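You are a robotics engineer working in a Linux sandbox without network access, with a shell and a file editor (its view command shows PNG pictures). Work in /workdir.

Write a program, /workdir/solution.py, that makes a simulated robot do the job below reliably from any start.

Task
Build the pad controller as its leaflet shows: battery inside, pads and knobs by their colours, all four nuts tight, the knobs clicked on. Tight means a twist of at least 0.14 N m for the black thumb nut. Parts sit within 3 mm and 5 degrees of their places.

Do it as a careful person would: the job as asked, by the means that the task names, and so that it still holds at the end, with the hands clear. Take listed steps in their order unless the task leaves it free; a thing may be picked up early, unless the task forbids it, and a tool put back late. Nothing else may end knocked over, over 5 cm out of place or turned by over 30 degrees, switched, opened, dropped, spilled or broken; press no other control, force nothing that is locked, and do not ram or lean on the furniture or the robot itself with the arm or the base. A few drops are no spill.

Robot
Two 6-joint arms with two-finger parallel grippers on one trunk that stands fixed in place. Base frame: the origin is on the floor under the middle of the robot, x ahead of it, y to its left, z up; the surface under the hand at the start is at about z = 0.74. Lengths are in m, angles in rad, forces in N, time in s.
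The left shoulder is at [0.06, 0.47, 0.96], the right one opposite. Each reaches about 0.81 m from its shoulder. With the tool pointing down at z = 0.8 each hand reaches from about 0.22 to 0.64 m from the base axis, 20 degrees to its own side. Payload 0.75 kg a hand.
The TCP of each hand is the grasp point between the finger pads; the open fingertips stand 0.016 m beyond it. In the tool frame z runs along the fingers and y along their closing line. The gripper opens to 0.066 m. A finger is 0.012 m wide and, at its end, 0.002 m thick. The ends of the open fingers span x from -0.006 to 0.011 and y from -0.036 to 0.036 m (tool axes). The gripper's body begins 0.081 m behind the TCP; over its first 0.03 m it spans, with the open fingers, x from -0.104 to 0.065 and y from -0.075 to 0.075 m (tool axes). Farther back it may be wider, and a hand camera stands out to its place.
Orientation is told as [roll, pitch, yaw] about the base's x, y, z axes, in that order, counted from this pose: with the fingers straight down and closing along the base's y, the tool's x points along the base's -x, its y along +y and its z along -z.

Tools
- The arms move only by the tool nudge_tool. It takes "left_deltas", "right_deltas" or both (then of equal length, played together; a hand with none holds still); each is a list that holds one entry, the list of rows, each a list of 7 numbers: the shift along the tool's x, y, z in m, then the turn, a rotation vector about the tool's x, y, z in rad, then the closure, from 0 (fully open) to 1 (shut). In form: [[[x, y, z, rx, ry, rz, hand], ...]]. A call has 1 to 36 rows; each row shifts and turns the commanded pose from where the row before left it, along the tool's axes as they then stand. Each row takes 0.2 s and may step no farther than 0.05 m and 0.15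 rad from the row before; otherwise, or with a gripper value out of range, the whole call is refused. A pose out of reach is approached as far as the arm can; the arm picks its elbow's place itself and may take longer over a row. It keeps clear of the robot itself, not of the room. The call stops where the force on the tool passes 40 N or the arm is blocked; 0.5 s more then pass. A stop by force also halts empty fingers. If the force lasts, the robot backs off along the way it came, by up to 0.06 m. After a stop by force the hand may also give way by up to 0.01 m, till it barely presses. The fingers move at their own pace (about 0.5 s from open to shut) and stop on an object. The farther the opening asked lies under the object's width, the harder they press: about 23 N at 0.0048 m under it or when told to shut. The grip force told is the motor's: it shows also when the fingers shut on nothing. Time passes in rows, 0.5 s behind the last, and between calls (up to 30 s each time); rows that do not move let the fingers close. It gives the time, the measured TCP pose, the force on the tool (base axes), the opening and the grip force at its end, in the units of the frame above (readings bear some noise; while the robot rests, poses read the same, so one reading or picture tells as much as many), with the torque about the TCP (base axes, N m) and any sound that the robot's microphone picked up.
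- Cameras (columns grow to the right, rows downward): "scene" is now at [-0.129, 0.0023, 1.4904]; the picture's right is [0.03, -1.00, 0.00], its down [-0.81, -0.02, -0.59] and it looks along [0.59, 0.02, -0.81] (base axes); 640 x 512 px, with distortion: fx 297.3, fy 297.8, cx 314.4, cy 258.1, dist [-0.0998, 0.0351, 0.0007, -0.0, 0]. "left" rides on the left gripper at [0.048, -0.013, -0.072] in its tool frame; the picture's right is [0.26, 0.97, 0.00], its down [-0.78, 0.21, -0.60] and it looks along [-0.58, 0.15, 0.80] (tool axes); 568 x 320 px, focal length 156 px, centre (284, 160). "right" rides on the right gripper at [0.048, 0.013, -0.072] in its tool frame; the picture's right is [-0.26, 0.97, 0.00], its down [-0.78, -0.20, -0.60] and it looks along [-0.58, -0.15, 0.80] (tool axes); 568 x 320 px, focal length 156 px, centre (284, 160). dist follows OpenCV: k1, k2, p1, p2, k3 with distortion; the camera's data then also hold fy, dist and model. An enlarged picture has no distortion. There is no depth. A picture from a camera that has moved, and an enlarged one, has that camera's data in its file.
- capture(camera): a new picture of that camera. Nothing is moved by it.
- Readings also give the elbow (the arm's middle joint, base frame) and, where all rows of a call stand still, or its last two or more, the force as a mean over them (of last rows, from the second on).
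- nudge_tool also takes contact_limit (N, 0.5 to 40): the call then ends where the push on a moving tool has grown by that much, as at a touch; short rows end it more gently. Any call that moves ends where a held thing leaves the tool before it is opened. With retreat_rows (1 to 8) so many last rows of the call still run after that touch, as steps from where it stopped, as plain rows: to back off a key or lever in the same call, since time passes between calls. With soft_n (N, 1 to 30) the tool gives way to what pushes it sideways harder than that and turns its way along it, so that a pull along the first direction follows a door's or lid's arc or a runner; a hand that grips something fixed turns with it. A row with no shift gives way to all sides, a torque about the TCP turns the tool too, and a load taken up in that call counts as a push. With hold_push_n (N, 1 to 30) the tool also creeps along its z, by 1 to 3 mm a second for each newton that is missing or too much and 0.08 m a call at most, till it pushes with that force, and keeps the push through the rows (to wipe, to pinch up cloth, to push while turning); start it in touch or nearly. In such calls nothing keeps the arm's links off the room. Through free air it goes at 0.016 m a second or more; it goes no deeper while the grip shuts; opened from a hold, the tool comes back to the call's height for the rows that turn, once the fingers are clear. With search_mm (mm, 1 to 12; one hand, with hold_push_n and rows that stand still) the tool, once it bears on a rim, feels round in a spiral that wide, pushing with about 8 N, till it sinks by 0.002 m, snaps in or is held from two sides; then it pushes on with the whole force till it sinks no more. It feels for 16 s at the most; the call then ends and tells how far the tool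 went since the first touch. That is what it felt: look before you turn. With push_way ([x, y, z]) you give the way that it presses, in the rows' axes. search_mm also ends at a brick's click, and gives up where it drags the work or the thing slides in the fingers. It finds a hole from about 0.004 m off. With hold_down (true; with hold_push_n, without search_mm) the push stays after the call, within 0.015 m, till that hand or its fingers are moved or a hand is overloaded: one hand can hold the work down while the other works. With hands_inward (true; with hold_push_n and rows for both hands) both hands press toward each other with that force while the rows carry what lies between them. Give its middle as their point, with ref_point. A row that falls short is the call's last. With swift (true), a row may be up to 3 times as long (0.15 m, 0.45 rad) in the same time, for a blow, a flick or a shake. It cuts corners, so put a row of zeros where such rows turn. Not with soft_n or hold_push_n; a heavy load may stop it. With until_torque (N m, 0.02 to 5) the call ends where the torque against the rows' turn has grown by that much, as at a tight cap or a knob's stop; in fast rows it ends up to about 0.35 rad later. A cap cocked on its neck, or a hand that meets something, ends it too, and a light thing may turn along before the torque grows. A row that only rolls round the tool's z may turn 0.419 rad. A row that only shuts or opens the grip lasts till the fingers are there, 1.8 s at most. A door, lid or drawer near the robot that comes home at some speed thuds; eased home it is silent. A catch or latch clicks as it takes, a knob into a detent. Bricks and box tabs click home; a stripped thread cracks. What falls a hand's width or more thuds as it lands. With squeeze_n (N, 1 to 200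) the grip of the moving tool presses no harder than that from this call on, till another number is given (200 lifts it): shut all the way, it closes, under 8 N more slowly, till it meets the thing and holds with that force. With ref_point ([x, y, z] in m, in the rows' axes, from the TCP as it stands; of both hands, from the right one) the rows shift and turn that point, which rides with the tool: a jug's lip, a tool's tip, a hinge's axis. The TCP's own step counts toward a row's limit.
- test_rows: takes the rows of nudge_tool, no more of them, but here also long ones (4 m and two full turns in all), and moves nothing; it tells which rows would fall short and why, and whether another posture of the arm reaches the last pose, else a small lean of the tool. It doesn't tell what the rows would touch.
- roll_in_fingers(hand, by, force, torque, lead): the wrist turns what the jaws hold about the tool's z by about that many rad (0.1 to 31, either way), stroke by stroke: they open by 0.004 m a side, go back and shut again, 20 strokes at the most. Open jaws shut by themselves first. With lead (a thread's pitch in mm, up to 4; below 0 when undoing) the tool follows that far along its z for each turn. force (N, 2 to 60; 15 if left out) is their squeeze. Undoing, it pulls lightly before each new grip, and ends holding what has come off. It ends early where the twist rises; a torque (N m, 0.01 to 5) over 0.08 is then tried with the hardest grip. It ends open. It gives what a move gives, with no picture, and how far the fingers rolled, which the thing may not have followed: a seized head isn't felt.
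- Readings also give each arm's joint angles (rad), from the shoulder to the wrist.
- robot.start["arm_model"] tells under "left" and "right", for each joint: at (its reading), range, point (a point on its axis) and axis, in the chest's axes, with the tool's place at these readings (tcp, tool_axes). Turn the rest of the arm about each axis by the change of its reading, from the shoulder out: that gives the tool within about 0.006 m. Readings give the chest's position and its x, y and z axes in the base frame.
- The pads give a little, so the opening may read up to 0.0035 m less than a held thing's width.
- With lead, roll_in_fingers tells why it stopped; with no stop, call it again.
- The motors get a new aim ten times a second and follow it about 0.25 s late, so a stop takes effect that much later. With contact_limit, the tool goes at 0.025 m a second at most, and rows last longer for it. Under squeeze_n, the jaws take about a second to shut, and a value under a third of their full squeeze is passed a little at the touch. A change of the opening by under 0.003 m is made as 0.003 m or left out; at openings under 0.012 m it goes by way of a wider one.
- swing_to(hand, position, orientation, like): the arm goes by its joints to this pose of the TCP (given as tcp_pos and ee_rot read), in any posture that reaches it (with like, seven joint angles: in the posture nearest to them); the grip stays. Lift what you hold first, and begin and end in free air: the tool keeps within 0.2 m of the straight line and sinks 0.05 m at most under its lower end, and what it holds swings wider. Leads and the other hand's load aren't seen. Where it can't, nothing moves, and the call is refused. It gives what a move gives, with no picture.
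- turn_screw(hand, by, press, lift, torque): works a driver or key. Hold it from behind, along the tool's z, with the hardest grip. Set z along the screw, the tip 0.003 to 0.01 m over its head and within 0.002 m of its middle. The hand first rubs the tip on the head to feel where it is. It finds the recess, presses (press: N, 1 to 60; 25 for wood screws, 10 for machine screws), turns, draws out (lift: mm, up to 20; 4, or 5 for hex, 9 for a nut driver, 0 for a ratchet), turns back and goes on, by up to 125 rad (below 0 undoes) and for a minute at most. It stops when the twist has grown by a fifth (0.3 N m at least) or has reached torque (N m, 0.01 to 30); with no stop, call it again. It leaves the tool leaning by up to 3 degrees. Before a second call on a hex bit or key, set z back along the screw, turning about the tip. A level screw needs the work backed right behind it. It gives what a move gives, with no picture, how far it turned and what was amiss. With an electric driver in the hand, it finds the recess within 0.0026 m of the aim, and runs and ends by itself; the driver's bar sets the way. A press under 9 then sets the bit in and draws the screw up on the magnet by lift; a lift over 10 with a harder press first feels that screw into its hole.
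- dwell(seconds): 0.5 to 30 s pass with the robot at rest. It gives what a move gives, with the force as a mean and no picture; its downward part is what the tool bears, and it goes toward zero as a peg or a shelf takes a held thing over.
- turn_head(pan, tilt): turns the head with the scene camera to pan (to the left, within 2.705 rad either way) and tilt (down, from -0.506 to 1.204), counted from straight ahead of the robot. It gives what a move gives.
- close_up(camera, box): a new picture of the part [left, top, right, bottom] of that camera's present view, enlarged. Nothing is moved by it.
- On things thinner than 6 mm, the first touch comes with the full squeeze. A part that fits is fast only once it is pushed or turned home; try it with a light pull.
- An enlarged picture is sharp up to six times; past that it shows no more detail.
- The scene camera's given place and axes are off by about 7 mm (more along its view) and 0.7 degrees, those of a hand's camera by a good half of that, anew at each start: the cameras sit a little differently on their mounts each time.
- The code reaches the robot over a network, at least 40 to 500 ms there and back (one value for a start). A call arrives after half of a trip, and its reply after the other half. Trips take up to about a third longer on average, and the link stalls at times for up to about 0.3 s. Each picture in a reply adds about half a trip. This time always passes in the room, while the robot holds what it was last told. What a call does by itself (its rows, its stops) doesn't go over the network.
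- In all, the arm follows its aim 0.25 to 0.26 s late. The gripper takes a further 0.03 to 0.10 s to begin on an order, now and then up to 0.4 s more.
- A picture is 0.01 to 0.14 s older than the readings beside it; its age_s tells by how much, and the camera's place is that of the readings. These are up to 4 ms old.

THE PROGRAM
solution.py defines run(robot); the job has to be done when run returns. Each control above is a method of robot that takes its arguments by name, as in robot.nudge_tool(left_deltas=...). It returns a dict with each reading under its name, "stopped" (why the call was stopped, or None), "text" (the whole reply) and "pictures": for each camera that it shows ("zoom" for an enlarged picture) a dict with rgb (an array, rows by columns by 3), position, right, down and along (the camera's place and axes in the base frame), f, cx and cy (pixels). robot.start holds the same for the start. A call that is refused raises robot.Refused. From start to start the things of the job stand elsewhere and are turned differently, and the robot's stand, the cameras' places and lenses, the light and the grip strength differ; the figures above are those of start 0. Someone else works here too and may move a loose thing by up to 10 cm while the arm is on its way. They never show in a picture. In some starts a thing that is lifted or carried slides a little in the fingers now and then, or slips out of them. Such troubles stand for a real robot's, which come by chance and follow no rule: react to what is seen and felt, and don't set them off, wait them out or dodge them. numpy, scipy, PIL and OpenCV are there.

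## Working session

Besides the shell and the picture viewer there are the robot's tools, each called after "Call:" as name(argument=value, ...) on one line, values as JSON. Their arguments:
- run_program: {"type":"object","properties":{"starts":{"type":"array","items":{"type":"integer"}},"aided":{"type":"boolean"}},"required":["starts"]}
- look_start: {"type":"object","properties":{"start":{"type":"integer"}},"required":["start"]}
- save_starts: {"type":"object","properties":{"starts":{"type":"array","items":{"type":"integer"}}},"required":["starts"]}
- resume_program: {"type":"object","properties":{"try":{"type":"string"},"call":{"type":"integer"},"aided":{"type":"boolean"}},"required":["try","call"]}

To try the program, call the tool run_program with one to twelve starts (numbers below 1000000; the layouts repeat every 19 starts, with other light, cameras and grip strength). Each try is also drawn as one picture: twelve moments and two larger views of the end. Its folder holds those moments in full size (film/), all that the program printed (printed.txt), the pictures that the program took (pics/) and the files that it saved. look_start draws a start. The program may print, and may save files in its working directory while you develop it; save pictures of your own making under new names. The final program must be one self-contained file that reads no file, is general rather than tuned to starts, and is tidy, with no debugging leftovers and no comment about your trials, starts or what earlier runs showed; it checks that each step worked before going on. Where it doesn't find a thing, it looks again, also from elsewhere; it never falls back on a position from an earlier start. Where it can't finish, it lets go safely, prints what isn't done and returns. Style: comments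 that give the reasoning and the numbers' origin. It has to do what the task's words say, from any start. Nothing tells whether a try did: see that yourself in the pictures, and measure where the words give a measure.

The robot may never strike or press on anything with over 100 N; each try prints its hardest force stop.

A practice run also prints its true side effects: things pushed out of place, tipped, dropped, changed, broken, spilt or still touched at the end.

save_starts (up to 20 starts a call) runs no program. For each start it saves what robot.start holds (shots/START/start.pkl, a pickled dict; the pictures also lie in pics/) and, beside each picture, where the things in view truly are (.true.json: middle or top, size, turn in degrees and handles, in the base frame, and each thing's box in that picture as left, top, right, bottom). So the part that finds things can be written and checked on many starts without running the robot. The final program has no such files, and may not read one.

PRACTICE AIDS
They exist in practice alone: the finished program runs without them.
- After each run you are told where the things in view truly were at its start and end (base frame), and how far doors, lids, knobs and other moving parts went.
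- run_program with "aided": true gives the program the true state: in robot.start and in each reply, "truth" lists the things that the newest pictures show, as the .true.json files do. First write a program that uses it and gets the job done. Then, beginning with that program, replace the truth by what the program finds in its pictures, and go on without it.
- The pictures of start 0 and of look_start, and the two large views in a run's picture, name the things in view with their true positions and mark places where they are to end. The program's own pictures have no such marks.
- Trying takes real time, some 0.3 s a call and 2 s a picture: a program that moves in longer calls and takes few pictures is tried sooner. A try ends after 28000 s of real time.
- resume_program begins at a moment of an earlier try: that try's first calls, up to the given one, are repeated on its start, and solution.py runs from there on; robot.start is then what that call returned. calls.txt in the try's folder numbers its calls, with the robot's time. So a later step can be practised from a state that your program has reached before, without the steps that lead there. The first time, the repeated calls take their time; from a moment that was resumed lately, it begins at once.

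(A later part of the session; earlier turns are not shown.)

```bash
cd /workdir && cat dev/src/80_job.py
```

```text
# ---------------------------------------------------------------------------------------------
# The job.
# ---------------------------------------------------------------------------------------------

# Where to try a part, in turn; a knob, which has least play, goes on from 0.8 mm off.
PECKS = level(np.vstack([np.zeros((2, 2)), circle(2.4)[[0, 8, 16]], circle(4.4)[[4, 12, 20, 0, 8, 16]]]), 0) * MM
TIGHT = 0.14  # N m, from the task
ROLL_FRICTION, SNUG = 0.045, 0.12  # the twist read on a free nut, and three times its scatter above that
PITCH = 1 * MM  # an M6 thread
STROKE = 5.6  # nearly all that the last joint can turn
NUT_GAP, NIP_GAP = 38 * MM, 28 * MM  # as wide as the nearest shaft and, lower down, the nearest pad allow
HOVER = 12 * MM
STRETCHED = -0.13  # what the joints can go past their narrowed ranges


class Job:
    def __init__(self, robot):
        self.robot = robot
        self.arms = [Arm(robot, side) for side in SHOULDERS]
        self.bench = Bench(robot)
        self.planner = Planner(self.bench, self.arms)
        self.load = self.held = None  # a part in a hand, and its pose there

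    # Getting about

    @staticmethod
    def rest_of(arm):
        return pose(DOWNWARD, arm.shoulder + [0.3, 0, 0.04])  # outside the head's view of the kit

    def park(self, arms):
        for arm in arms:
            if norm(arm.tool[:3, 3] - self.rest_of(arm)[:3, 3]) > 0.04 or abs(arm.rolled) > 0.3:
                self.travel(arm, self.rest_of(arm))

    def travel(self, arm, goal):
        """Up, across and down, no higher than it takes to clear what lies between."""
        points = hand_points(max(arm.gap, (1 - arm.closure) * WIDEST), 0.012)
        if self.load:
            points = np.vstack([points, footprints(self.held[None], self.load.kind)[0]])
        start = arm.tool
        tools = np.array([start] + [arm.tool_at(q) for q in arm.line(start, goal, 0.06)])
        needed = tools[:, 2, 3] + depths_in(self.bench.heights(self.load, 0.009), tools, points).max(-1)
        # Parts go low, so as not to fall far if they slip. The case is all that a stretched arm can lift.
        clearance, speed = {None: (0.022, 0.19), CASE: (0.022, 0.06)}.get(self.load and self.load.kind, (0.011, 0.14))
        first, last = (raised(end, max(0, needed.max() + clearance - end[2, 3])) for end in (start, goal))
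        arm.move(first, first, last, last, goal, speed=speed)

    def approach(self, arm, goal, gap):
        self.park(other for other in self.arms if other is not arm)
        arm.open_to(gap)
        self.travel(arm, goal)

    # Looking

    @staticmethod
    def vantage(arm, point, distance, roll=0.0, lean=0, side=0):
        """A tool pose that shows a point to the hand's camera, drawn back and leaning as far as it must."""
        outward = unit((point - arm.shoulder) * [1, 1, 0])
        facing = rot_z(np.arctan2(outward[1], outward[0]))
        for more in range(0, 26, 2):
            turn = facing @ rot_y(-(lean + more) * DEG) @ rot_x(side * DEG) @ rot_z(roll) @ DOWNWARD
            tool = pose(turn, point - turn @ [0.02, 0, distance] - outward * more * 5 * MM)
            if arm.room(tool) > 0.05:
                return tool
        return None

    def look_at(self, point, distance):
        """Bring the nearer hand's camera over a point. Gives that arm, or None if it is too far."""
        arm = self.arms[self.planner.stretch(point).argmin()]
        tool = self.vantage(arm, point, distance)
        if tool is None:
            return None
        self.approach(arm, tool, 0 if arm.closure == 1 else WIDEST)
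        return arm

    def calibrate(self, arm):
        """Look at the own fingers, then at the nearest sheet with the wrist turned all ways."""
        for roll in (0, 0.8, 0.8, -2.4, -0.8):  # each roll gives another light and background
            arm.roll(roll)
            if arm.learn_fingers():
                break
        else:
            raise Trouble(f"the {arm.side} hand's camera didn't find its fingers")
        sheets = [part for part in self.bench.loose if part.kind.large] or [self.bench.case]
        part = min(sheets, key=lambda part: norm(part.middle - arm.shoulder))
        learnt = 0
        for turn in ((0, 10, 0), (1.2, 0, 15), (2.4, 20, -10), (0.3, 30, -10), (-1.2, 0, -15), (-2.4, 15, 10),
                     (-0.3, -10, 10)):
            tool = self.vantage(arm, part.middle, 0.1 if learnt else 0.14, *turn)
            if tool is not None:
                self.approach(arm, tool, WIDEST)
                learnt += arm.learn_joints(part.shape, part.at)
        if learnt < 3:
            raise Trouble(f"the {arm.side} hand's camera didn't find the {part.kind}")

    def look_round(self):
        self.park(self.arms)
        self.bench.survey()
        if self.bench.case.lost:
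            self.hunt(CASE)
            self.bench.survey()
        if self.bench.case.lost:
            raise Trouble('the case is not to be seen', weight=4)

    def lookouts(self, kind):
        """Views, with what is in their way: close-ups by the head, then the hands' from behind the large parts."""
        bench = self.bench
        missed = bench.missed[kind][:2] or [bench.case.middle]
        tiles = [np.array([x, y, TABLE]) for y in (-0.11, 0.11, -0.33, 0.33) for x in (0.35, 0.55)]
        tiles.sort(key=lambda point: norm(point - missed[0]))
        for point in [] if kind.large else missed + tiles:
            self.park(self.arms)
            yield bench.view([point], 0.115), bench.covers()
        behind = [part.middle + [0.1, y, 0] for part in bench.parts if part.kind.large and not part.lost
                  for y in (-0.06, 0.06)]
        for point in tiles if kind.large else behind + tiles:
            arm = self.look_at(point, 0.25 if kind.large else 0.15)
            if arm:
                seen = arm.view(framed([point], 0.2 if kind.large else 0.11)), [arm.cover, *bench.covers()]
                self.park([arm])
                yield seen

    def sightings(self, kind):
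        """What looks like such a part, the likeliest spots of all views first: the green board has many poor ones."""
        bench, later = self.bench, []
        for view, covers in self.lookouts(kind):
            if kind.large:
                found = bench.find_large(Plan([view]), kind)
                yield found and Part(kind, found.at)
            else:
                spots = bench.likely_spots(view, covers, kind.colour)
                later.append(map(functools.partial(bench.identify, view, covers, kind), spots))
                yield from itertools.islice(later[-1], 4)
        yield from itertools.chain(*later[:3])

    def hunt(self, kind):
        """Look for a missing part more closely, and from elsewhere."""
        part = next((part for part in self.sightings(kind) if part and (kind.large or self.confirm(part))), None)
        if part and kind is CASE:
            self.bench.case.at = part.at
        elif part:
            self.bench.loose.append(part)

    def confirm(self, part):
        """So free a search can match chance edges; those don't show as well from a second place."""
        arm = self.look_at(part.middle, 0.06)
        with contextlib.suppress(Trouble):
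            if arm:
                self.sight(arm, part)
                return part.support > 0.78 and self.bench.is_new(part)
        return False

    def covers(self, arm, but=None):
        near = [part for part in self.bench.parts if part is not but and part is not self.load
                and norm(part.middle - arm.tool[:3, 3]) < 0.08 + part.kind.size[0]]
        carried = [(self.load.shape, arm.tool @ self.held, MM)] if self.load and but is not self.load else []
        return [arm.cover, *carried, *((part.shape, part.at, MM) for part in near)]

    def view_of(self, arm, kind, at):
        return arm.view(apply(arm.tool, WIDE_FRAME) if kind.large else framed(apply(at, kind.corners), 0.012))

    def sight(self, arm, part):
        """Measure with the hand's camera where a resting part is."""
        kind, guess = part.kind, part.at
        flat = abs(guess[2, 3] - TABLE) < 0.005 and tilt_of(guess) < 4 * DEG and kind not in (BOARD, PLATE)
        if flat:
            guess = upright(*guess[:2, 3], TABLE, yaw_of(guess))
        rise, tilt = (0.5, 0.2) if flat or kind.large else (3, 4)  # the head can't tell these of a small part
        noise = spread([3, 3, rise], [tilt, tilt, 0 if kind.round else 1.5 if kind.large else 4])
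        found = fit(self.view_of(arm, kind, guess), part.shape, guess, noise + arm.errors.doubt(arm.eye, guess),
                    self.covers(arm, part), 4000)
        part.lost = found.support < (0.58 if kind.large else 0.68)
        if part.lost:
            raise Trouble(f'the {part.kind} is not where it was')
        part.at, part.support = found.tempered, found.support

    def sight_load(self, arm):
        """Measure how the part sits in the fingers: as before, unless a slide explains the picture better."""
        kind, guess = self.load.kind, arm.tool @ self.held
        view, to_part, best = self.view_of(arm, kind, guess), adjoint(inverse(self.held) @ pose(at=TIP)), Fit(guess)
        for doubt in (spread([0.8, 0.2, 0.3], [0.4, 0.5, 0.5]), spread([2, 0.3, 2], [1.5, 4, 1.5]),
                      spread([4, 0.5, 4], [4, 12, 4])):
            found = fit(view, self.load.shape, guess, to_part @ doubt @ to_part.T, [arm.cover], 6000)
            if found.beats(best):
                best = found
            if best.support > 0.88:
                break
        if best.support < 0.58:
            raise Trouble(f'the {kind} is not in the fingers as it should be')
        self.load.at = best.tempered
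        self.held = inverse(arm.tool) @ best.tempered

    def check_unmoved(self, arm, part):
        """A sheet in the hand leaves too little in sight to measure the case, but enough to miss it."""
        view = self.view_of(arm, part.kind, part.at)
        found = fit(view, part.shape, part.at, spread(1.5, 0.4), self.covers(arm, part))
        part.lost = found.length > 0.15 and found.support < 0.3
        if part.lost:
            raise Trouble(f'the {part.kind} has been moved')

    def is_seated(self, arm, part, home):
        """Look whether a part sits at `home`. If it sits askew, note how."""
        kind = part.kind
        view, covers = self.view_of(arm, kind, home), self.covers(arm, part)[:1 if kind.large else None]
        if kind.large:
            doubts = spread([2, 2, 1], [0.4, 0.4, 1.5]), spread([3, 3, 6], [3, 3, 2])
        elif kind.round:
            doubts = spread([0.8, 0.8, 2], [0.5, 0.5, 0]), spread(3, [6, 6, 0])
        else:
            doubts = spread([0.8, 0.8, 0.5], [0.3, 0.3, 1.5]), spread(3, 6)
        found = fit(view, kind.shape, home, doubts[0], covers, 4000)
        if found.support < 0.88:
            askew = fit(view, kind.shape, raised(home, 0.004), doubts[1], covers, 8000)
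            found = askew if askew.beats(found) else found
        part.lost = found.support < 0.65
        if part.lost:
            raise Trouble(f'the {kind} is not at its place')
        part.at = found.tempered
        miss = apply(inverse(home) @ part.at, kind.corners) - kind.corners
        if kind.round:  # beside its pin it would be 9 mm off, and on the pin's tip 6 mm higher
            return norm(miss[:, :2].mean(0)) < 5 * MM and miss[:, 2].mean() < 3 * MM
        low = miss[:, 2].max() < (5 if kind is BATTERY else 2.5) * MM  # the battery is yet to be felt
        return low and (kind.large or norm(miss[:4, :2].mean(0)) < 2.5 * MM)

    # Taking and putting

    @staticmethod
    def grip(arm, part, width):
        arm.fingers_to(0)
        if not -4 * MM < arm.gap - width < 3 * MM or arm.gap < MM:
            raise Trouble(f'the fingers closed to {arm.gap / MM:.0f} mm on the {part.kind}')

    def pick(self, part, move):
        arm, grip = move.arm, move.grip
        part.at = move.start
        self.approach(arm, raised(part.at @ grip.tool, 0.04), WIDEST if part.kind.large else grip.width + 0.02)
        self.sight(arm, part)
        goal = part.at @ grip.tool
        arm.open_to(max(0.013, grip.width + 2 * PICK_SPARE))
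        arm.settle(raised(goal, 0.022 if part.kind is CASE else 0.016), 1.8 * MM)
        arm.settle(raised(goal, 0.004), 1.2 * MM)
        arm.move(goal, learn=0)
        for _ in range(2):  # too high, the fingers would miss the thin plate; too low, they would later meet the pads
            short = arm.tool[2, 3] - goal[2, 3]
            if MM < short < 5 * MM or short < -1.5 * MM:
                arm.move(raised(arm.tool_at(arm.aim), -0.7 * short), learn=0)
        self.grip(arm, part, grip.width)
        self.load, self.held = part, inverse(arm.tool) @ part.at
        if part.at[2, 3] < STAND_TOP + 7 * MM:  # not in the case
            part.origin = part.at
        self.held[1, 3] -= apply(self.held @ grip.tool, TIP)[1]  # the fingers centre it
        rested = part.corners
        for lift in np.arange(0.02, 0.07, 0.012):  # how far a part droops shows only once it hangs free
            arm.move(raised(goal, lift), speed=0.06)
            self.sight_load(arm)
            if (part.corners - rested)[:, 2].min() > 6 * MM:
                break

    @staticmethod
    def lower(arm, goal):
        """Feel down to just under the goal, or till the tool lags; tells how far over the goal it is."""
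        height = arm.tool_at(arm.aim)[2, 3] - goal[2, 3]
        while True:
            height = max(height - 2.5 * MM, -2 * MM)
            arm.move(raised(goal, height), learn=0)
            over = arm.tool[2, 3] - goal[2, 3]
            if over - height > 3 * MM or height <= -2 * MM:
                return over

    def seat(self, arm, slot, goal):
        """Lower the part, and tell whether it went in."""
        corners, low = apply(self.held, slot.kind.corners[:4]), raised(goal, slot.let_go)
        arm.settle(raised(goal, slot.entry + 0.003), 0.8 * MM, corners, least=3)
        over = self.lower(arm, low)
        for _ in range(2):
            if over > slot.enough:  # on a bevel it slides in once it is eased
                arm.move(raised(low, over + 3 * MM), learn=0)
                over = self.lower(arm, low)
        if over > (slot.entry - slot.let_go + slot.enough) / 2:
            return False
        if slot.kind.round:  # if it has given way in the fingers instead, it would fall off its pin
            self.sight_load(arm)
        return norm((apply(self.held, slot.kind.corners[:4]) - corners).mean(0)) < 3 * MM

    def release(self, arm, spare=RELEASE_SPARE):
        """Stop pressing, open a little and go straight up."""
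        if self.load:
            self.load.at, self.load = arm.tool @ self.held, None
        arm.relax()
        arm.fingers_to(max(0.013, arm.gap + 2 * spare + 2 * MM))
        self.withdraw(arm)

    @staticmethod
    def withdraw(arm):
        arm.move(raised(arm.tool, 0.02), raised(arm.tool, 0.04), speed=0.06)
        arm.fingers_to(WIDEST)
< truncated lines 299-368 >
...l[:3, 3] - part.middle) < 0.07 and arm.tool[2, 2] < -np.cos(7 * DEG)
            if there and rooms[arm] > least:
                return arm
        arm = max(rooms, key=rooms.get)
        if rooms[arm] < STRETCHED:
            raise Trouble(f'the {part.kind} is out of reach')
        self.approach(arm, self.above(arm, part, 0.04, 0), WIDEST)
        return arm

    def gauge(self, arm, slot, part):
        """Look how high a nut or knob on its pin still is over its seat."""
        self.sight(arm, self.bench.case)
        home = self.bench.case.at @ slot.at
        guess = raised(home, np.clip(part.at[2, 3] - home[2, 3], 0, slot.entry))
        found = fit(self.view_of(arm, part.kind, guess), part.shape, guess, spread([0.5, 0.5, 3], [1, 1, 0]),
                    [arm.cover], 4000)
        if found.support < 0.6:
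            self.bench.fill(slot, None)
            raise Trouble(f'the {part.kind} has come off')
        part.at = found.tempered
        return part.at[2, 3] - home[2, 3]

    def run_down(self, arm, slot, nut):
        """Turn the nut stroke by stroke until it is felt to bear on the plate.

        Fingers that slip round a seated nut roll it out of their grip, so its last millimetre goes
        in short steps, with a look at the twist after each.
        """
        for _ in range(12):
            arm.roll(-STROKE / 2 - arm.rolled)
            height = self.gauge(arm, slot, nut)
            depth = max(4 * MM, (PAD_TOP + 2.5 - PLATE_TOP) * MM - height)  # the fingers sweep over a pad
            goal = self.above(arm, nut, depth, -STROKE / 2)
            arm.open_to(NUT_GAP)
            if arm.tool[2, 3] > goal[2, 3] + 0.015:
                arm.settle(raised(goal, 0.014), 1.5 * MM)
            arm.settle(goal, 0.9 * MM)
            self.grip(arm, nut, NUT.size[0])
            arm.move(raised(arm.tool_at(arm.aim), -PITCH), learn=0)
            arm.roll(np.clip((height - 1.2 * MM) / PITCH * 2 * np.pi, 0.25, STROKE))
            while arm.torque[2] < SNUG and arm.rolled < STROKE / 2 - 0.2:
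                arm.roll(0.28)
            snug = arm.torque[2] >= SNUG
            arm.relax()
            arm.fingers_to(NUT_GAP)
            if snug:
                return
        raise Trouble("the nut doesn't run down")

    def nip(self, arm, slot, nut):
        """Take the nut in the fingers' middle, twist till they slip, and tell the twist that it bore."""
        arm.roll(min(0, STROKE / 2 - 0.7 - arm.rolled))
        if self.gauge(arm, slot, nut) > 2 * MM:
            return 0.0
        arm.fingers_to(NIP_GAP)
        arm.settle(self.above(arm, nut, 5 * MM, arm.rolled, 3 * MM), 0.9 * MM)
        self.grip(arm, nut, NUT.size[0])
        twists = []
        # 0.6 rad takes the fingers over a rib of the knurl, where they hold best.
        while len(twists) < 6 and max(twists, default=0) < 2.2 * TIGHT:
            arm.roll(0.1)
            twists.append(arm.torque[2] - ROLL_FRICTION)
        arm.relax()
        arm.fingers_to(NIP_GAP)
        return np.mean(sorted(twists)[-2:])

    def tighten(self, slot):
        nut = Part(NUT, raised(self.bench.case.at @ slot.at, slot.let_go / 2))
        arm = self.reach_for(nut, STRETCHED)
        twist = 0.0
        # A reading is good to 0.025 N m; a weak grip that can't show a wide margin gets several goes.
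        for margin in (0.05, 0.045, 0.035, 0.025, 0.015):
            if twist < SNUG - ROLL_FRICTION:
                self.run_down(arm, slot, nut)
            twist = self.nip(arm, slot, nut)
            if twist > TIGHT + margin:
                return self.withdraw(arm)
        raise Trouble(f'the nut bore only {twist:.2f} N m')

    def touch(self, arm, top):
        """Come down on a part with shut fingers, and tell how far over `top` they met it."""
        arm.fingers_to(0)
        arm.settle(raised(top, 0.007), 1.2 * MM, least=2)
        if self.lower(arm, raised(top, -0.008)) < MM:
            raise Trouble('the fingers missed what they were to press')
        return arm.tool[2, 3] - top[2, 3]

    def bed_in(self, slot):
        """Feel whether the battery's terminals have caught on the bay's wall; if so, stroke it off."""
        case = self.bench.case
        move = self.planner.next_move(Part(BATTERY, case.at @ slot.at), case.at @ slot.at, True)[0]
        arm, top = move.arm, raised(slot.at @ move.grip.tool, 11 * MM)  # the grip reaches so far down its sides
        self.approach(arm, raised(case.at @ top, 0.03), WIDEST)
        self.sight(arm, case)
        start, end = (case.at @ pose(at=(x * MM, 0, 0)) @ top for x in (-13, -7))
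        for _ in range(4):
            if self.touch(arm, start) < 1.8 * MM:  # caught, it is twice as high
                arm.relax()
                return self.withdraw(arm)
            arm.move(raised(end, -2 * MM), speed=0.01, learn=0)
            arm.move(raised(end, 0.008), speed=0.06)
        raise Trouble("the battery doesn't go right in")

    def click(self, slot):
        """Press the knob home with shut fingers: it may take 25 N, and a grip slides at 19."""
        knob = Part(slot.kind, raised(self.bench.case.at @ slot.at, slot.let_go / 2))
        arm = self.reach_for(knob, 0.25)  # a straight arm pushes askew
        self.gauge(arm, slot, knob)
        top, snaps = self.above(arm, knob, knob.kind.size[2], arm.rolled, TIP[0]), arm.snaps
        self.touch(arm, top)
        # The joints' friction takes up to a third of each push, and the robot stops at a reading of 40 N.
        with contextlib.suppress(Trouble):
            touch = arm.joints
            for force in (10, 16, 21, 25, 29, 33, 37, 41, 45):
                if arm.snaps == snaps and norm(arm.force) < 34 and norm((arm.tool - top)[:2, 3]) < 4.5 * MM:
                    arm.push(force, touch)
        arm.relax()
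        self.withdraw(arm)
        if arm.snaps == snaps and not self.holds_fast(arm, slot, knob):
            raise Trouble(f"the {knob.kind} didn't click")

    def holds_fast(self, arm, slot, knob):
        """Try a knob with a light pull: one that has clicked takes the case along."""
        goal = self.above(arm, knob, 8 * MM, arm.rolled, TIP[0])
        self.straddle(arm, goal, knob.kind.size[0] + 6 * MM, 0.013)
        self.grip(arm, knob, knob.kind.size[0])
        before = self.gauge(arm, slot, knob)
        arm.move(raised(goal, 0.005), learn=0)
        after = self.gauge(arm, slot, knob)
        arm.move(goal, learn=0)
        self.release(arm)
        return after - before < MM

    # The steps

    def put_aside(self, part, case_at, reserved):
        """Take a small part to a free spot from which it can later go to its slot."""
        slot = next(slot for slot in self.bench.slots if slot.kind is part.kind.proper and slot.filled is None)
        move = self.planner.by_way_of(part, case_at @ slot.at, False, reserved)
        if not move:
            raise Trouble(f'there is no room to put the {part.kind} aside')
        self.pick(part, move)
        self.set_down(move.arm, move.goal)

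    def make_room(self, places, case_at):
        """Put aside the small parts that lie where large ones are to go."""
        for part in list(self.bench.loose):
            if not part.kind.large and in_the_way(np.array(places), part).any():
                self.put_aside(part, case_at, places)

    def bring(self, part, goal=None, slot=None):
        """Take a part to a pose on the bench, or into a slot."""
        case = self.bench.case
        for _ in range(4):
            goal = case.at @ slot.at if slot else goal
            move, last = self.planner.next_move(part, goal, slot is not None)
            in_case = inverse(case.at) @ move.goal
            for other in self.planner.under_fingers(part, move):
                self.put_aside(other, goal if part is case else case.at, [move.goal, goal])
            if last and slot and part.kind.large:  # measure the case before the sheet hides it
                self.approach(move.arm, raised(move.goal @ move.grip.tool, slot.entry + 2 * HOVER), WIDEST)
                self.sight(move.arm, case)
            elif part.kind.large:
                self.make_room([move.goal, goal, SHADOW @ goal], case.at if slot else goal)
            self.pick(part, move)
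            if last and slot:
                self.mount(move.arm, slot, in_case)
            else:
                self.set_down(move.arm, move.goal)
            if last and (not slot or slot.filled is not None):
                return
        raise Trouble(f'the {part.kind} gets no nearer to its place')

    def part_for(self, slot):
        """The loose part to put in a slot, stood up first if need be."""
        bench = self.bench

        def place(other):
            return (bench.case.at @ other.at)[:3, 3]

        for _ in range(6):
            if slot.kind in bench.missing():  # even if there is another: it may lie in the case, in the way
                self.hunt(slot.kind)
            parts = [part for part in bench.loose if part.kind.proper is slot.kind]
            if not parts:
                raise Trouble(f'no {slot.kind} is to be seen', weight=6)
            # Places and parts are paired from right to left, so that few have to change hands.
            parts.sort(key=lambda part: part.at[1, 3])
            rank = sum(place(other)[1] < place(slot)[1] for other in bench.slots
                       if other.kind is slot.kind and other.filled is None)
            part = min(filter(bench.is_on_case, parts), key=lambda part: norm(part.middle - place(slot)),
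                       default=parts[min(rank, len(parts) - 1)])
            if part.kind is slot.kind:
                return part
            self.bring(part, self.planner.tipping_place(part))
            self.look_round()
        raise Trouble(f"the {slot.kind} won't stand up")

    def fill(self, slot):
        part = self.part_for(slot)
        if norm((part.at - self.bench.case.at @ slot.at)[:2, 3]) < 7 * MM:  # it may be in already
            self.check_in(self.look_at(part.middle, 0.06), part, slot, slot.at)
        if slot.filled is None:
            self.bring(part, slot=slot)

    def tow_case(self):
        """With the board in, the walls can't be gripped: pull the case by a stud to where one hand reaches it all."""
        case = self.bench.case
        shoulder = self.arms[self.planner.stretch(case.middle).argmin()].shoulder
        x = max(0.37, PLAN_POINTS[self.bench.ground][:, 0].min() + 0.1)  # off the trunk and the bench's edge
        inward = np.sqrt((UPRIGHT_REACH - 0.12) ** 2 - (x - shoulder[0]) ** 2)  # the studs are 0.104 m from the middle
        shift = np.append([x, shoulder[1] - np.copysign(inward, shoulder[1])] - case.at[:2, 3], 0)
        way = [pose(at=share * shift) @ case.at for share in (0.5, 1, 1.2)]
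        self.make_room(way, way[1])
        stud = max((slot.at for slot in self.bench.slots if slot.kind is NUT),
                   key=lambda at: (case.at @ at)[:3, 3] @ shift)
        arm = self.reach_for(Part(NUT, case.at @ stud), STRETCHED)
        self.sight(arm, case)
        goal = self.above(arm, Part(NUT, case.at @ stud), 5 * MM, arm.rolled, TIP[0])
        self.straddle(arm, goal, NIP_GAP, 0.02)
        arm.fingers_to(0)
        arm.move(pose(at=shift) @ goal, speed=0.03, learn=0)
        self.release(arm)

    def place_case(self):
        """See to it that the case stands level, with all that is left to do on it in reach."""
        case = self.bench.case
        for _ in range(5):
            askew = tilt_of(case.at) > 3 * DEG  # then it has come down on a small part
            if not askew and np.isfinite(self.planner.awkwardness(case.at[None], 0.007)[0]):
                return
            if BOARD in dict(self.bench.layers):
                self.tow_case()
            elif askew:
                move = self.planner.by_way_of(case, self.planner.working_place(), False, [case.at])
                self.bring(case, move.goal if move else case.origin)
            else:
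                self.bring(case, self.planner.working_place())
            self.look_round()
        raise Trouble("the case won't stand level within reach")

    def step(self):
        """Do the leaflet's first step that isn't done."""
        self.place_case()
        if not self.bench.to_do:
            return
        slot, snaps = self.bench.to_do[0], [arm.snaps for arm in self.arms]
        if slot.filled is None:
            self.fill(slot)
        if slot.kind is BATTERY:
            self.bed_in(slot)
        elif slot.kind is NUT:
            self.tighten(slot)
        elif slot.kind.round and snaps == [arm.snaps for arm in self.arms]:  # some click as they are put on
            self.click(slot)
        slot.done = True
        if all(other.kind.name != slot.kind.name for other in self.bench.to_do):
            self.look_round()

    def let_go(self):
        """Get both hands clear, with whatever they carry put down, and look round."""
        for arm in self.arms:
            gripping = arm.closure == 1 and arm.gap > MM
            if arm.closure == 1 and not gripping and self.load:
                self.load.at, self.load.lost, self.load = arm.tool @ self.held, True, None
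            if gripping and self.load:
                arm.move(raised(arm.tool, 0.03), speed=0.06)
                if self.bench.case.lost:  # it may now stand where the load came from
                    with contextlib.suppress(Trouble):
                        self.look_round()
                self.set_down(arm, self.planner.place_for_load(arm, self.load, self.held))
            elif gripping:
                self.release(arm)
            elif arm.tool[2, 3] < TABLE + 0.1:
                self.withdraw(arm)
        self.look_round()

    def persist(self, action, *arguments):
        """Do something; after trouble, let go, look again and retry. Tells whether it got done."""
        setbacks = 0
        while setbacks < 12:
            try:
                if setbacks:
                    self.let_go()
                action(*arguments)
                return True
            except (Trouble, self.robot.Refused) as trouble:
                print(f'Trouble: {trouble}.')
                setbacks += getattr(trouble, 'weight', 1)
        return False

    def begin(self):
        for arm in self.arms:
            arm.move(self.rest_of(arm))
        self.look_round()

    def prepare(self):
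        return self.persist(self.begin) and all(self.persist(self.calibrate, arm) for arm in self.arms)

    def build(self):
        for _ in range(2 * len(self.bench.slots)):  # a later look may find that a step has come undone
            if not self.bench.to_do or not self.persist(self.step):
                return


def run(robot):
    job = Job(robot)
    if job.prepare():
        job.build()
    if job.bench.to_do:
        job.persist(job.let_go)
        print('Not done:', ', '.join(str(slot.kind) for slot in job.bench.to_do))
    else:
        print('The pad controller is built.')
```

```bash
cd /workdir && sed -n 295,372p dev/src/80_job.py
```

```text
    @staticmethod
    def withdraw(arm):
        arm.move(raised(arm.tool, 0.02), raised(arm.tool, 0.04), speed=0.06)
        arm.fingers_to(WIDEST)

    def tool_for(self, arm, at):
        goal = at @ inverse(self.held)
        if arm.room(goal) < STRETCHED:
            raise Trouble(f'the {self.load.kind} sits so in the fingers that its place is out of reach')
        return goal

    def set_down(self, arm, at):
        part = self.load
        self.travel(arm, raised(self.tool_for(arm, at), 0.012))
        with contextlib.suppress(Trouble):  # however it sits in the fingers, it can be put down by feel
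            self.sight_load(arm)
        goal = self.tool_for(arm, at)
        arm.settle(raised(goal, 0.004), 2 * MM)
        self.lower(arm, goal)
        self.release(arm, PICK_SPARE)
        part.at, part.lost = at, tilt_of(at) > 40 * DEG  # then it has fallen over
        if not part.lost:
            self.sight(arm, part)

    def mount(self, arm, slot, at):
        """`at` is the slot's pose in the case, in the variant that suits the grip."""
        case, kind, part = self.bench.case, slot.kind, self.load
        for spot in PECKS:
            self.travel(arm, raised(self.tool_for(arm, case.at @ at), slot.entry + HOVER))
            (self.check_unmoved if kind.large else self.sight)(arm, case)
            self.sight_load(arm)
            goal = pose(at=spot) @ self.tool_for(arm, case.at @ at)
            if self.seat(arm, slot, goal):
                if kind is PLATE:  # opening between the pads, the fingers would tip them into the plate's way
                    on_studs = goal[2, 3] + slot.entry - arm.tool[2, 3]
                    arm.move(raised(arm.tool, min(2 * MM, on_studs - 1.5 * MM)))
                self.release(arm)
                return self.check_in(arm, part, slot, at)
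        raise Trouble(f"the {kind} doesn't go in")

    def check_in(self, arm, part, slot, at):
        """Note the part as being in its slot if it is seen to sit there."""
        case, kind = self.bench.case, slot.kind
        if not kind.large:
            self.sight(arm, case)
        if self.is_seated(arm, part, raised(case.at @ at, slot.let_go * kind.round)):
            self.bench.loose.remove(part)
            self.bench.fill(slot, at)
            if kind.large:
                case.at = part.at @ inverse(at)

    # Fastening

    @staticmethod
    def above(arm, part, height, roll, offset=0.0):
        """The upright tool at a given roll, with its fingertips `height` over a round part's underside.

        The part is on the roll axis, or by `offset` nearer the middle of the fingers.
        """
        q = arm.joints_for(pose(DOWNWARD, part.at[:3, 3] + (height + TIP[2]) * UP))
        q[5] = arm.sign * roll
        return arm.tool_at(q) @ pose(at=(-offset, 0, 0))

    @staticmethod
    def straddle(arm, goal, gap, height):
        arm.open_to(gap)
        arm.settle(raised(goal, height), 1.2 * MM)
        arm.settle(goal, 1.2 * MM)

    def reach_for(self, part, least):
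        """Get a hand upright over a round part: the one that is there, unless it has less room than `least`."""
        rooms = {arm: arm.room(self.above(arm, part, 0.02, 0)) for arm in self.arms}
        for arm in self.arms:
            there = norm(arm.tool[:3, 3] - part.middle) < 0.07 and arm.tool[2, 2] < -np.cos(7 * DEG)
            if there and rooms[arm] > least:
                return arm
        arm = max(rooms, key=rooms.get)
        if rooms[arm] < STRETCHED:
```

```bash
cd /workdir && cat dev/before.sh; for s in 142 145 141; do echo == $s; grep -n -i "trouble" runs/043_start$s/trace.txt | cut -c1-160 | head -12; done
```

```text
# before.sh rundir pattern lines : the trace lines before each TROUBLE that matches
grep -vE "inspect|find_large|survey|identify| roll |fingers_to|fit#" runs/$1/trace.txt | grep -B$3 "TROUBLE.*$2" | cut -c1-${4:-170}
== 142
230: 217    275   TROUBLE sight the battery is not where it was
603: 634    744   TROUBLE pick the fingers closed to 0 mm on the plate
== 145
343: 408    442   TROUBLE mount the battery doesn't go in
418: 492    534   TROUBLE sight the case is not where it was
== 141
215: 202    319   TROUBLE pick the right arm stopped in row 3 (right hand): the arm was blocked
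219: 204    322     TROUBLE set_down the right arm stopped in row 6 (right hand): the arm was blocked
223: 206    326     TROUBLE set_down the right arm stopped in row 7 (right hand): the arm was blocked
635: 656    929   TROUBLE mount the right arm stopped in row 17 (right hand): the held thing left the tool
```

```bash
cd /workdir && sh dev/before.sh 043_start142 "0 mm on the plate" 28 190; echo ======; sed -n 200,228p runs/043_start141/trace.txt | cut -c1-200
```

```text
 565    657   > seat left slot green pad [ 54. -42.] (433.6 26.7 51.1 y89.7 t9.7)
 571    662     settle (433.6 26.7 60.1 y89.7 t9.7) 0.80 arr(4, 3) = 0.70  [6 calls] 
 576    666     lower left (433.6 26.7 51.1 y89.7 t9.7) = 0.36 F[-2.2  3.1  7.1] tool(434.1 26.6 51.4 y89.7 t9.9) [5 calls] 
 581    670   sight left case(392.0 -32.3 0.2 y89.7 t0.3) = None (392.3 -32.7 0.4 y89.9 t0.3) true-est [ 0.8  7.7 -1. ] y90.0 t0  
 582    670   is_seated left green pad(434.7 21.2 30.4 y89.7 t0.3) (434.3 21.2 30.3 y89.9 t0.3) = True (434.1 21.7 30.5 y89.8 t0.3) true-est [-0.1  8.4 -1. ] y-180.0 t0  
 582    670 > look_round 
 589    677 STEP 10 slot plate [0. 0.]
 589    677 next_move plate(619.8 -231.7 16.9 y-72.5 t0.1) (391.5 -32.7 37.8 y90.0 t0.1) True = move right c1.9 lean-10 at[ 0.   2.7 -1.8] gy90 ->(391.5 -32.7 37.8 y90.0 t0.1) True   
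 592    688 sight right case(391.4 -32.7 0.9 y90.0 t0.1) = None (393.7 -32.6 0.0 y89.9 t0.1) true-est [-0.7  7.6 -0.6] y90.0 t0  
 592    688 > pick plate(619.8 -231.7 16.9 y-72.5 t0.1) move right c1.9 lean-10 at[ 0.   2.7 -1.8] gy90 ->(391.5 -32.7 37.8 y90.0 t0.1)
 594    694   sight right plate(619.8 -231.7 16.9 y-72.5 t0.1) = None (618.8 -231.8 16.5 y-72.7 t0.1) true-est [ 2.2 10.8  1.5] y-72.0 t0  
 595    696   settle (622.5 -230.6 47.1 y17.3 t10.0) 1.80 = 0.99   
 597    698   settle (622.5 -230.6 35.1 y17.3 t10.0) 1.20 = 1.04  [2 calls] 
 602    702   sight_load right = None held tip-in-part [-0.1  3.2 -3.3] up-in-tool [-10.3  -0. ] gap 6.1 true-est [ 1.5 10.7  1.1] y-72.0 t0  
 602    702 > mount right slot plate [0. 0.] (0.0 0.0 -703.1 y0.0 t0.0)
 604    708   check_unmoved right case(393.7 -32.6 0.0 y89.9 t0.1) = None   
 605    708   sight_load right = None held tip-in-part [-0.1  3.3 -3.3] up-in-tool [-10.2  -0. ] gap 6.1 true-est [-1.9  5.9 -1.7] y91.0 t0  
 605    708   > seat right slot plate [0. 0.] (389.3 -32.7 50.1 y179.9 t10.2)
 612    715     settle (389.3 -32.7 67.4 y179.9 t10.2) 0.80 arr(4, 3) = 0.46  [7 calls] 
 616    718     lower right (389.3 -32.7 58.4 y179.9 t10.2) = 2.38 F[-5.8 -5.8  6.6] tool(388.8 -32.9 60.8 y179.8 t10.1) [4 calls] 
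 622    723   is_seated right plate(392.9 -33.4 49.5 y89.8 t0.2) (393.7 -32.6 36.9 y89.9 t0.1) = False (393.2 -32.9 41.4 y89.5 t2.5) true-est [-1.2  6.9 -0.4] y90.0 t3  
 622    723 by_way_of plate(393.2 -32.9 41.4 y89.5 t2.5) (393.7 -32.6 36.9 y89.9 t0.1) True = move left c10.1 lean10 at[36.   1.3 -1.8] gy90 ->(425.0 235.0 0.0 y180.0 t0.0)   
 622    723 next_move plate(393.2 -32.9 41.4 y89.5 t2.5) (393.7 -32.6 36.9 y89.9 t0.1) True = move left c9.2 lean-10 at[36.   1.3 -1.8] gy-90 ->(393.7 -32.6 36.9 y89.9 t0.1) True   
 626    737 sight left case(393.7 -32.6 0.0 y89.9 t0.1) = None (390.8 -32.5 2.2 y89.7 t0.4) true-est [ 2.4  7.5 -2.8] y90.0 t0  
 626    737 > pick plate(393.2 -32.9 41.4 y89.5 t2.5) move left c9.2 lean-10 at[36.   1.3 -1.8] gy-90 ->(393.7 -32.6 36.9 y89.9 t0.1)
 628    738   sight left plate(393.2 -32.9 41.4 y89.5 t2.5) = None (390.9 -33.2 41.7 y89.6 t2.6) true-est [ 1.1  7.3 -0.7] y90.0 t3  
 629    740   settle (390.9 2.1 74.0 y-0.7 t10.7) 1.80 = 1.25   
 630    740   settle (390.9 2.1 62.0 y-0.7 t10.7) 1.20 = 0.26   
 634    744   TROUBLE pick the fingers closed to 0 mm on the plate
======
 195    310     fit#56 sight_load s0.81 L587 d[ 0.9  0.8 -4.1  0.2 -1.9 -0.2]
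 195    310   sight_load right = None held tip-in-part [ 98.5 -22.6  20.2] up-in-tool [-28.1   1.9] gap 2.9 true-est [-0.4 -9.5  2. ] y-75.0 t3  
 197    312     fit#57 sight_load s0.32 L558 d[-1.6 -1.7  0.9  0.3  0.6  1.2]
 197    312     fit#57 sight_load s0.83 L657 d[  4.7   4.9 -11.1   0.1  -6.5  -2.8]
 197    312     fit#57 sight_load s0.83 L658 d[  4.8   4.9 -11.1   0.1  -6.5  -2.8]
 197    312   sight_load right = None held tip-in-part [ 97.9 -22.8  20.5] up-in-tool [-27.8   8.4] gap 4.0 true-est [-0.7 -9.5  2.3] y-78.0 t9  
 199    315     fit#58 sight_load s0.83 L657 d[ 0.  -0.  -0.2 -0.  -0.1  0. ]
 199    315     fit#58 sight_load s0.85 L658 d[ 0.1  0.  -0.2 -0.  -0.1 -0. ]
 199    315     fit#58 sight_load s0.85 L658 d[ 0.1  0.  -0.2 -0.  -0.1 -0. ]
 199    315   sight_load right = None held tip-in-part [ 97.9 -22.8  20.5] up-in-tool [-27.8   8.5] gap 4.0 true-est [-1.5 -9.3  0.6] y-78.0 t9  
 201    317     fit#59 sight_load s0.84 L658 d[ 0.1  0.  -0.1  0.  -0.1 -0. ]
 201    317     fit#59 sight_load s0.83 L659 d[ 0.1  0.  -0.1  0.  -0.1 -0. ]
 201    317     fit#59 sight_load s0.83 L659 d[ 0.1  0.  -0.1  0.  -0.1 -0. ]
 201    317   sight_load right = None held tip-in-part [ 97.9 -22.8  20.4] up-in-tool [-27.8   8.6] gap 4.3 true-est [-0.8 -9.3  2.7] y-78.0 t9  
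 202    319   !! nudge_tool stopped in row 3 (right hand): the arm was blocked; the commanded pose is now the measured one {}
 202    319   TROUBLE pick the right arm stopped in row 3 (right hand): the arm was blocked
 202    319 > let_go 
 203    320   > set_down right (614.7 -59.4 -1.2 y-75.1 t0.2)
 204    322     !! nudge_tool stopped in row 6 (right hand): the arm was blocked; the commanded pose is now the measured one {}
 204    322     TROUBLE set_down the right arm stopped in row 6 (right hand): the arm was blocked
 204    322 > let_go 
 205    323   > set_down right (614.7 -59.4 -1.2 y-75.1 t0.2)
 206    326     !! nudge_tool stopped in row 7 (right hand): the arm was blocked; the commanded pose is now the measured one {}
 206    326     TROUBLE set_down the right arm stopped in row 7 (right hand): the arm was blocked
 206    326 > let_go 
 207    327   > set_down right (614.7 -59.4 -1.2 y-75.1 t0.2)
 209    330       fit#60 sight_load s0.84 L662 d[ 0.2  0.3 -0.6  0.1 -0.3 -0.1]
 209    330       fit#60 sight_load s0.84 L663 d[ 0.3  0.3 -0.6  0.1 -0.3 -0.1]
 209    330       fit#60 sight_load s0.85 L663 d[ 0.3  0.3 -0.6  0.1 -0.3 -0.1]
```

```bash
cd /workdir && grep -vE "inspect|find_large|identify| roll |fingers_to|fit#" runs/043_start145/trace.txt | awk '$1>=130 && $1<=300' | cut -c1-190 | head -70
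```

```text
 130    192     settle (417.2 137.9 25.2 y-150.1 t0.1) 2.00 = 1.56   
 133    195     lower left (417.2 137.9 21.2 y-150.1 t0.1) = 1.46 F[-3.4  3.2  5.7] tool(418.4 135.8 22.7 y-150.5 t0.5) [3 calls] 
 138    199     sight left green pad(420.0 140.0 0.0 y-150.0 t0.0) = None (421.5 137.7 1.4 y-150.7 t0.1) true-est [-13.5   1.2  -1.9] y30.0 t0  
 138    199 > put_aside battery(369.5 72.3 -0.0 y-162.1 t0.1) (370.0 -40.0 0.0 y-80.0 t0.0) .
 138    199   by_way_of battery(369.5 72.3 -0.0 y-162.1 t0.1) (370.1 -40.6 7.1 y-80.0 t0.0) False . = move left c1.4 lean0 at[0. 0. 6.] gy0 ->(480.0 140.0 0.0 y0.0 t0.0)   
 138    199   > pick battery(369.5 72.3 -0.0 y-162.1 t0.1) move left c1.4 lean0 at[0. 0. 6.] gy0 ->(480.0 140.0 0.0 y0.0 t0.0)
 140    202     sight left battery(369.5 72.3 -0.0 y-162.1 t0.1) = None (369.9 72.2 1.6 y-161.7 t0.1) true-est [-12.9   1.8  -2.1] y-161.0 t0  
 142    204     settle (366.0 71.0 39.6 y-161.7 t0.1) 1.80 = 1.47  [2 calls] 
 147    208     settle (366.0 71.0 27.6 y-161.7 t0.1) 1.20 = 0.81  [5 calls] 
 151    211     sight_load left = None held tip-in-part [-0.3 -0.   6.2] up-in-tool [-0.2 -0.1] gap 25.2 true-est [-13.3   1.7  -1.2] y-161.0 t0  
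 151    211   > set_down left (480.0 140.0 0.0 y0.0 t0.0)
 153    218     sight_load left = None held tip-in-part [-0.3 -0.1  6.3] up-in-tool [-0.1 -0.1] gap 25.2 true-est [-12.6   2.6  -1.3] y0.0 t0  
 154    219     settle (483.7 140.0 26.3 y-0.1 t0.2) 2.00 = 0.70   
 157    222     lower left (483.7 140.0 22.3 y-0.1 t0.2) = 1.37 F[ 1.6 -0.6  6.3] tool(486.5 138.3 23.7 y0.0 t1.1) [3 calls] 
 162    226     sight left battery(480.0 140.0 0.0 y0.0 t0.0) = None (482.9 139.3 1.6 y0.2 t0.2) true-est [-12.9   1.7  -2.1] y0.0 t0  
 162    226 > pick case(564.6 -4.6 -0.5 y-90.8 t0.1) move left c2.3 lean-28 at[-98.6 -22.1  20.3] gy90 ->(370.0 -40.0 0.0 y-80.0 t0.0)
 164    229   sight left case(564.6 -4.6 -0.5 y-90.8 t0.1) = None (564.4 -5.1 1.7 y-90.7 t0.4) true-est [-12.3   2.9  -2.3] y-90.0 t0  
 165    230   settle (539.4 94.1 59.3 y-0.6 t28.2) 1.80 = 1.55   
 169    234   settle (539.4 94.1 41.3 y-0.6 t28.2) 1.20 = 0.84  [4 calls] 
 174    238   sight_load left = None held tip-in-part [-98.4 -21.1  21.2] up-in-tool [-27.7  -2.2] gap 2.8 true-est [-11.8   2.8  -2.4] y-91.0 t3  
 176    239   sight_load left = None held tip-in-part [-98.4 -21.1  21.2] up-in-tool [-27.7  -2.4] gap 2.8 true-est [-11.9   2.9  -2.5] y-90.0 t3  
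 176    239 > set_down left (370.0 -40.0 0.0 y-80.0 t0.0)
 178    245   sight_load left = None held tip-in-part [-98.4 -21.1  21.2] up-in-tool [-27.7  -2.7] gap 2.8 true-est [-10.7   2.2  -2. ] y-80.0 t0  
 180    247   settle (328.2 53.3 41.2 y10.6 t27.9) 2.00 = 1.20  [2 calls] 
 183    249   lower left (328.2 53.3 37.2 y10.6 t27.9) = 0.72 F[-3.   5.7  4.1] tool(327.8 52.8 37.9 y10.5 t28.2) [3 calls] 
 188    254   sight left case(370.0 -40.0 0.0 y-80.0 t0.0) = None (369.8 -41.2 1.4 y-80.3 t0.4) true-est [-10.7   2.   -2. ] y-80.0 t0  
 188    254 > look_round 
 189    259   > survey 
 195    259   survey  = None case(371.2 -40.3 -1.0 y-80.2 t0.2); board(387.9 372.9 11.8 y86.6 t6.5); plate(586.2 -260.5 18.2 y-95.6 t0.1); blue pad(384.2 186.0 0.0 y16.3 t0.1); nut(407.7 -24
 195    259 next_move battery(483.2 139.6 -0.1 y1.2 t0.2) (371.3 -40.9 6.1 y-80.2 t0.2) True = move left c0.8 lean-10 at[0.7 0.  6.9] gy0 ->(371.3 -40.9 6.1 y-80.2 t0.2) True   
 195    259 > pick battery(483.2 139.6 -0.1 y1.2 t0.2) move left c0.8 lean-10 at[0.7 0.  6.9] gy0 ->(371.3 -40.9 6.1 y-80.2 t0.2)
 197    267   sight left battery(483.2 139.6 -0.1 y1.2 t0.2) = None (482.8 139.5 0.7 y0.3 t0.1) true-est [-12.8   1.5  -1.2] y0.0 t0  
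 199    269   settle (484.6 139.5 40.1 y0.3 t10.1) 1.80 = 1.37  [2 calls] 
 200    270   settle (484.6 139.5 28.1 y0.3 t10.1) 1.20 = 0.71   
 204    273   sight_load left = None held tip-in-part [ 1.7 -0.2  6.2] up-in-tool [-10.2   0.2] gap 25.2 true-est [-13.    1.7  -1.4] y0.0 t0  
 204    273 > mount left slot battery [0.6 0. ] (0.6 0.0 -732.9 y0.0 t0.0)
 206    277   sight left case(371.2 -40.3 -1.0 y-80.2 t0.2) = None (370.8 -41.0 1.3 y-79.9 t0.3) true-est [-11.8   1.9  -1.9] y-80.0 t0  
 207    277   sight_load left = None held tip-in-part [1.7 0.  6.2] up-in-tool [-10.1   0.2] gap 25.2 true-est [-12.1   1.5  -2.1] y-80.0 t0  
 207    277   > seat left slot battery [0.6 0. ] (371.3 -44.3 31.1 y-79.4 t10.4)
 214    284     settle (371.3 -44.3 43.1 y-79.4 t10.4) 0.80 arr(4, 3) = 2.49  [7 calls] 
 217    286     lower left (371.3 -44.3 31.1 y-79.4 t10.4) = 8.82 F[ 1.3 -1.5  7.3] tool(372.1 -46.7 39.9 y-79.1 t11.2) [3 calls] 
 221    290     lower left (371.3 -44.3 31.1 y-79.4 t10.4) = 8.87 F[-0.3  0.9  4.5] tool(371.4 -45.1 40.0 y-79.1 t10.9) [3 calls] 
 223    291     lower left (371.3 -44.3 31.1 y-79.4 t10.4) = 12.47 F[-0.6  1.6  1.9] tool(370.7 -44.2 43.6 y-78.9 t10.8)  
 225    293   sight left case(370.8 -41.0 1.3 y-79.9 t0.3) = None (370.9 -40.8 1.2 y-79.9 t0.3) true-est [-11.8   1.6  -1.8] y-80.0 t0  
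 226    293   sight_load left = None held tip-in-part [1.8 0.2 6.1] up-in-tool [-10.    0.3] gap 25.2 true-est [-11.1   1.6  -1.7] y-79.0 t0  
 226    293   > seat left slot battery [0.6 0. ] (371.5 -44.0 30.9 y-79.0 t10.4)
 233    300     settle (371.5 -44.0 42.9 y-79.0 t10.4) 0.80 arr(4, 3) = 1.39  [7 calls] 
 236    302     lower left (371.5 -44.0 30.9 y-79.0 t10.4) = 9.28 F[-1.8  3.5  7.3] tool(371.6 -45.0 40.2 y-79.1 t10.7) [3 calls] 
 240    306     lower left (371.5 -44.0 30.9 y-79.0 t10.4) = 8.89 F[-0.4  0.3  6.8] tool(372.3 -46.1 39.8 y-78.8 t11.1) [3 calls] 
 244    309     lower left (371.5 -44.0 30.9 y-79.0 t10.4) = 8.51 F[-2.2  4.1  5.7] tool(371.7 -45.3 39.4 y-79.0 t11.0) [3 calls] 
 246    310   sight left case(370.9 -40.8 1.2 y-79.9 t0.3) = None (370.9 -40.6 1.1 y-80.0 t0.3) true-est [-11.9   1.5  -1.7] y-80.0 t0  
 247    310   sight_load left = None held tip-in-part [1.8 0.3 6. ] up-in-tool [-9.6  0.3] gap 25.2 true-est [-11.1   1.7  -1.1] y-79.0 t1  
 247    310   > seat left slot battery [0.6 0. ] (372.9 -44.1 30.6 y-78.8 t9.9)
 251    314     settle (372.9 -44.1 42.6 y-78.8 t9.9) 0.80 arr(4, 3) = 0.68  [4 calls] 
 254    317     lower left (372.9 -44.1 30.6 y-78.8 t9.9) = 9.50 F[ 1.5 -0.7  8.2] tool(373.2 -44.6 40.1 y-78.4 t10.3) [3 calls] 
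 258    320     lower left (372.9 -44.1 30.6 y-78.8 t9.9) = 9.25 F[-1.8  5.  12.7] tool(372.9 -44.1 39.9 y-78.9 t10.0) [3 calls] 
 262    323     lower left (372.9 -44.1 30.6 y-78.8 t9.9) = 9.36 F[-2.2  4.7  5.5] tool(373.6 -45.1 40.0 y-78.5 t10.5) [3 calls] 
 264    325   sight left case(370.9 -40.6 1.1 y-80.0 t0.3) = None (370.9 -40.7 1.3 y-80.0 t0.3) true-est [-11.9   1.5  -1.9] y-80.0 t0  
 265    325   sight_load left = None held tip-in-part [1.8 0.3 5.9] up-in-tool [-9.8  0.4] gap 25.2 true-est [-11.6   1.9  -1.5] y-78.0 t0  
 265    325   > seat left slot battery [0.6 0. ] (371.2 -43.0 30.8 y-78.6 t10.1)
 268    328     settle (371.2 -43.0 42.8 y-78.6 t10.1) 0.80 arr(4, 3) = 0.73  [3 calls] 
 271    330     lower left (371.2 -43.0 30.8 y-78.6 t10.1) = 9.03 F[-2.3  5.3  6.1] tool(371.4 -43.1 39.8 y-78.6 t10.3) [3 calls] 
 275    334     lower left (371.2 -43.0 30.8 y-78.6 t10.1) = 9.19 F[-0.4  0.6  6.1] tool(373.0 -43.6 40.0 y-78.7 t10.5) [3 calls] 
 279    337     lower left (371.2 -43.0 30.8 y-78.6 t10.1) = 9.31 F[-2.6  4.4  4.8] tool(372.6 -44.7 40.1 y-78.7 t10.4) [3 calls] 
 281    339   sight left case(370.9 -40.7 1.3 y-80.0 t0.3) = None (370.7 -40.6 1.3 y-79.9 t0.4) true-est [-11.6   1.4  -1.9] y-80.0 t0  
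 282    339   sight_load left = None held tip-in-part [1.8 0.4 5.9] up-in-tool [-9.8  0.6] gap 25.2 true-est [-10.6   1.1  -1.5] y-78.0 t0  
 282    339   > seat left slot battery [0.6 0. ] (370.9 -44.9 30.8 y-78.4 t10.2)
 286    343     settle (370.9 -44.9 42.8 y-78.4 t10.2) 0.80 arr(4, 3) = 0.63  [4 calls] 
 289    345     lower left (370.9 -44.9 30.8 y-78.4 t10.2) = 8.79 F[-0.7  1.   7.6] tool(372.6 -46.7 39.6 y-78.2 t11.0) [3 calls] 
 293    348     lower left (370.9 -44.9 30.8 y-78.4 t10.2) = 8.76 F[-0.2  0.6 10.1] tool(372.7 -46.9 39.6 y-78.2 t10.9) [3 calls] 
```

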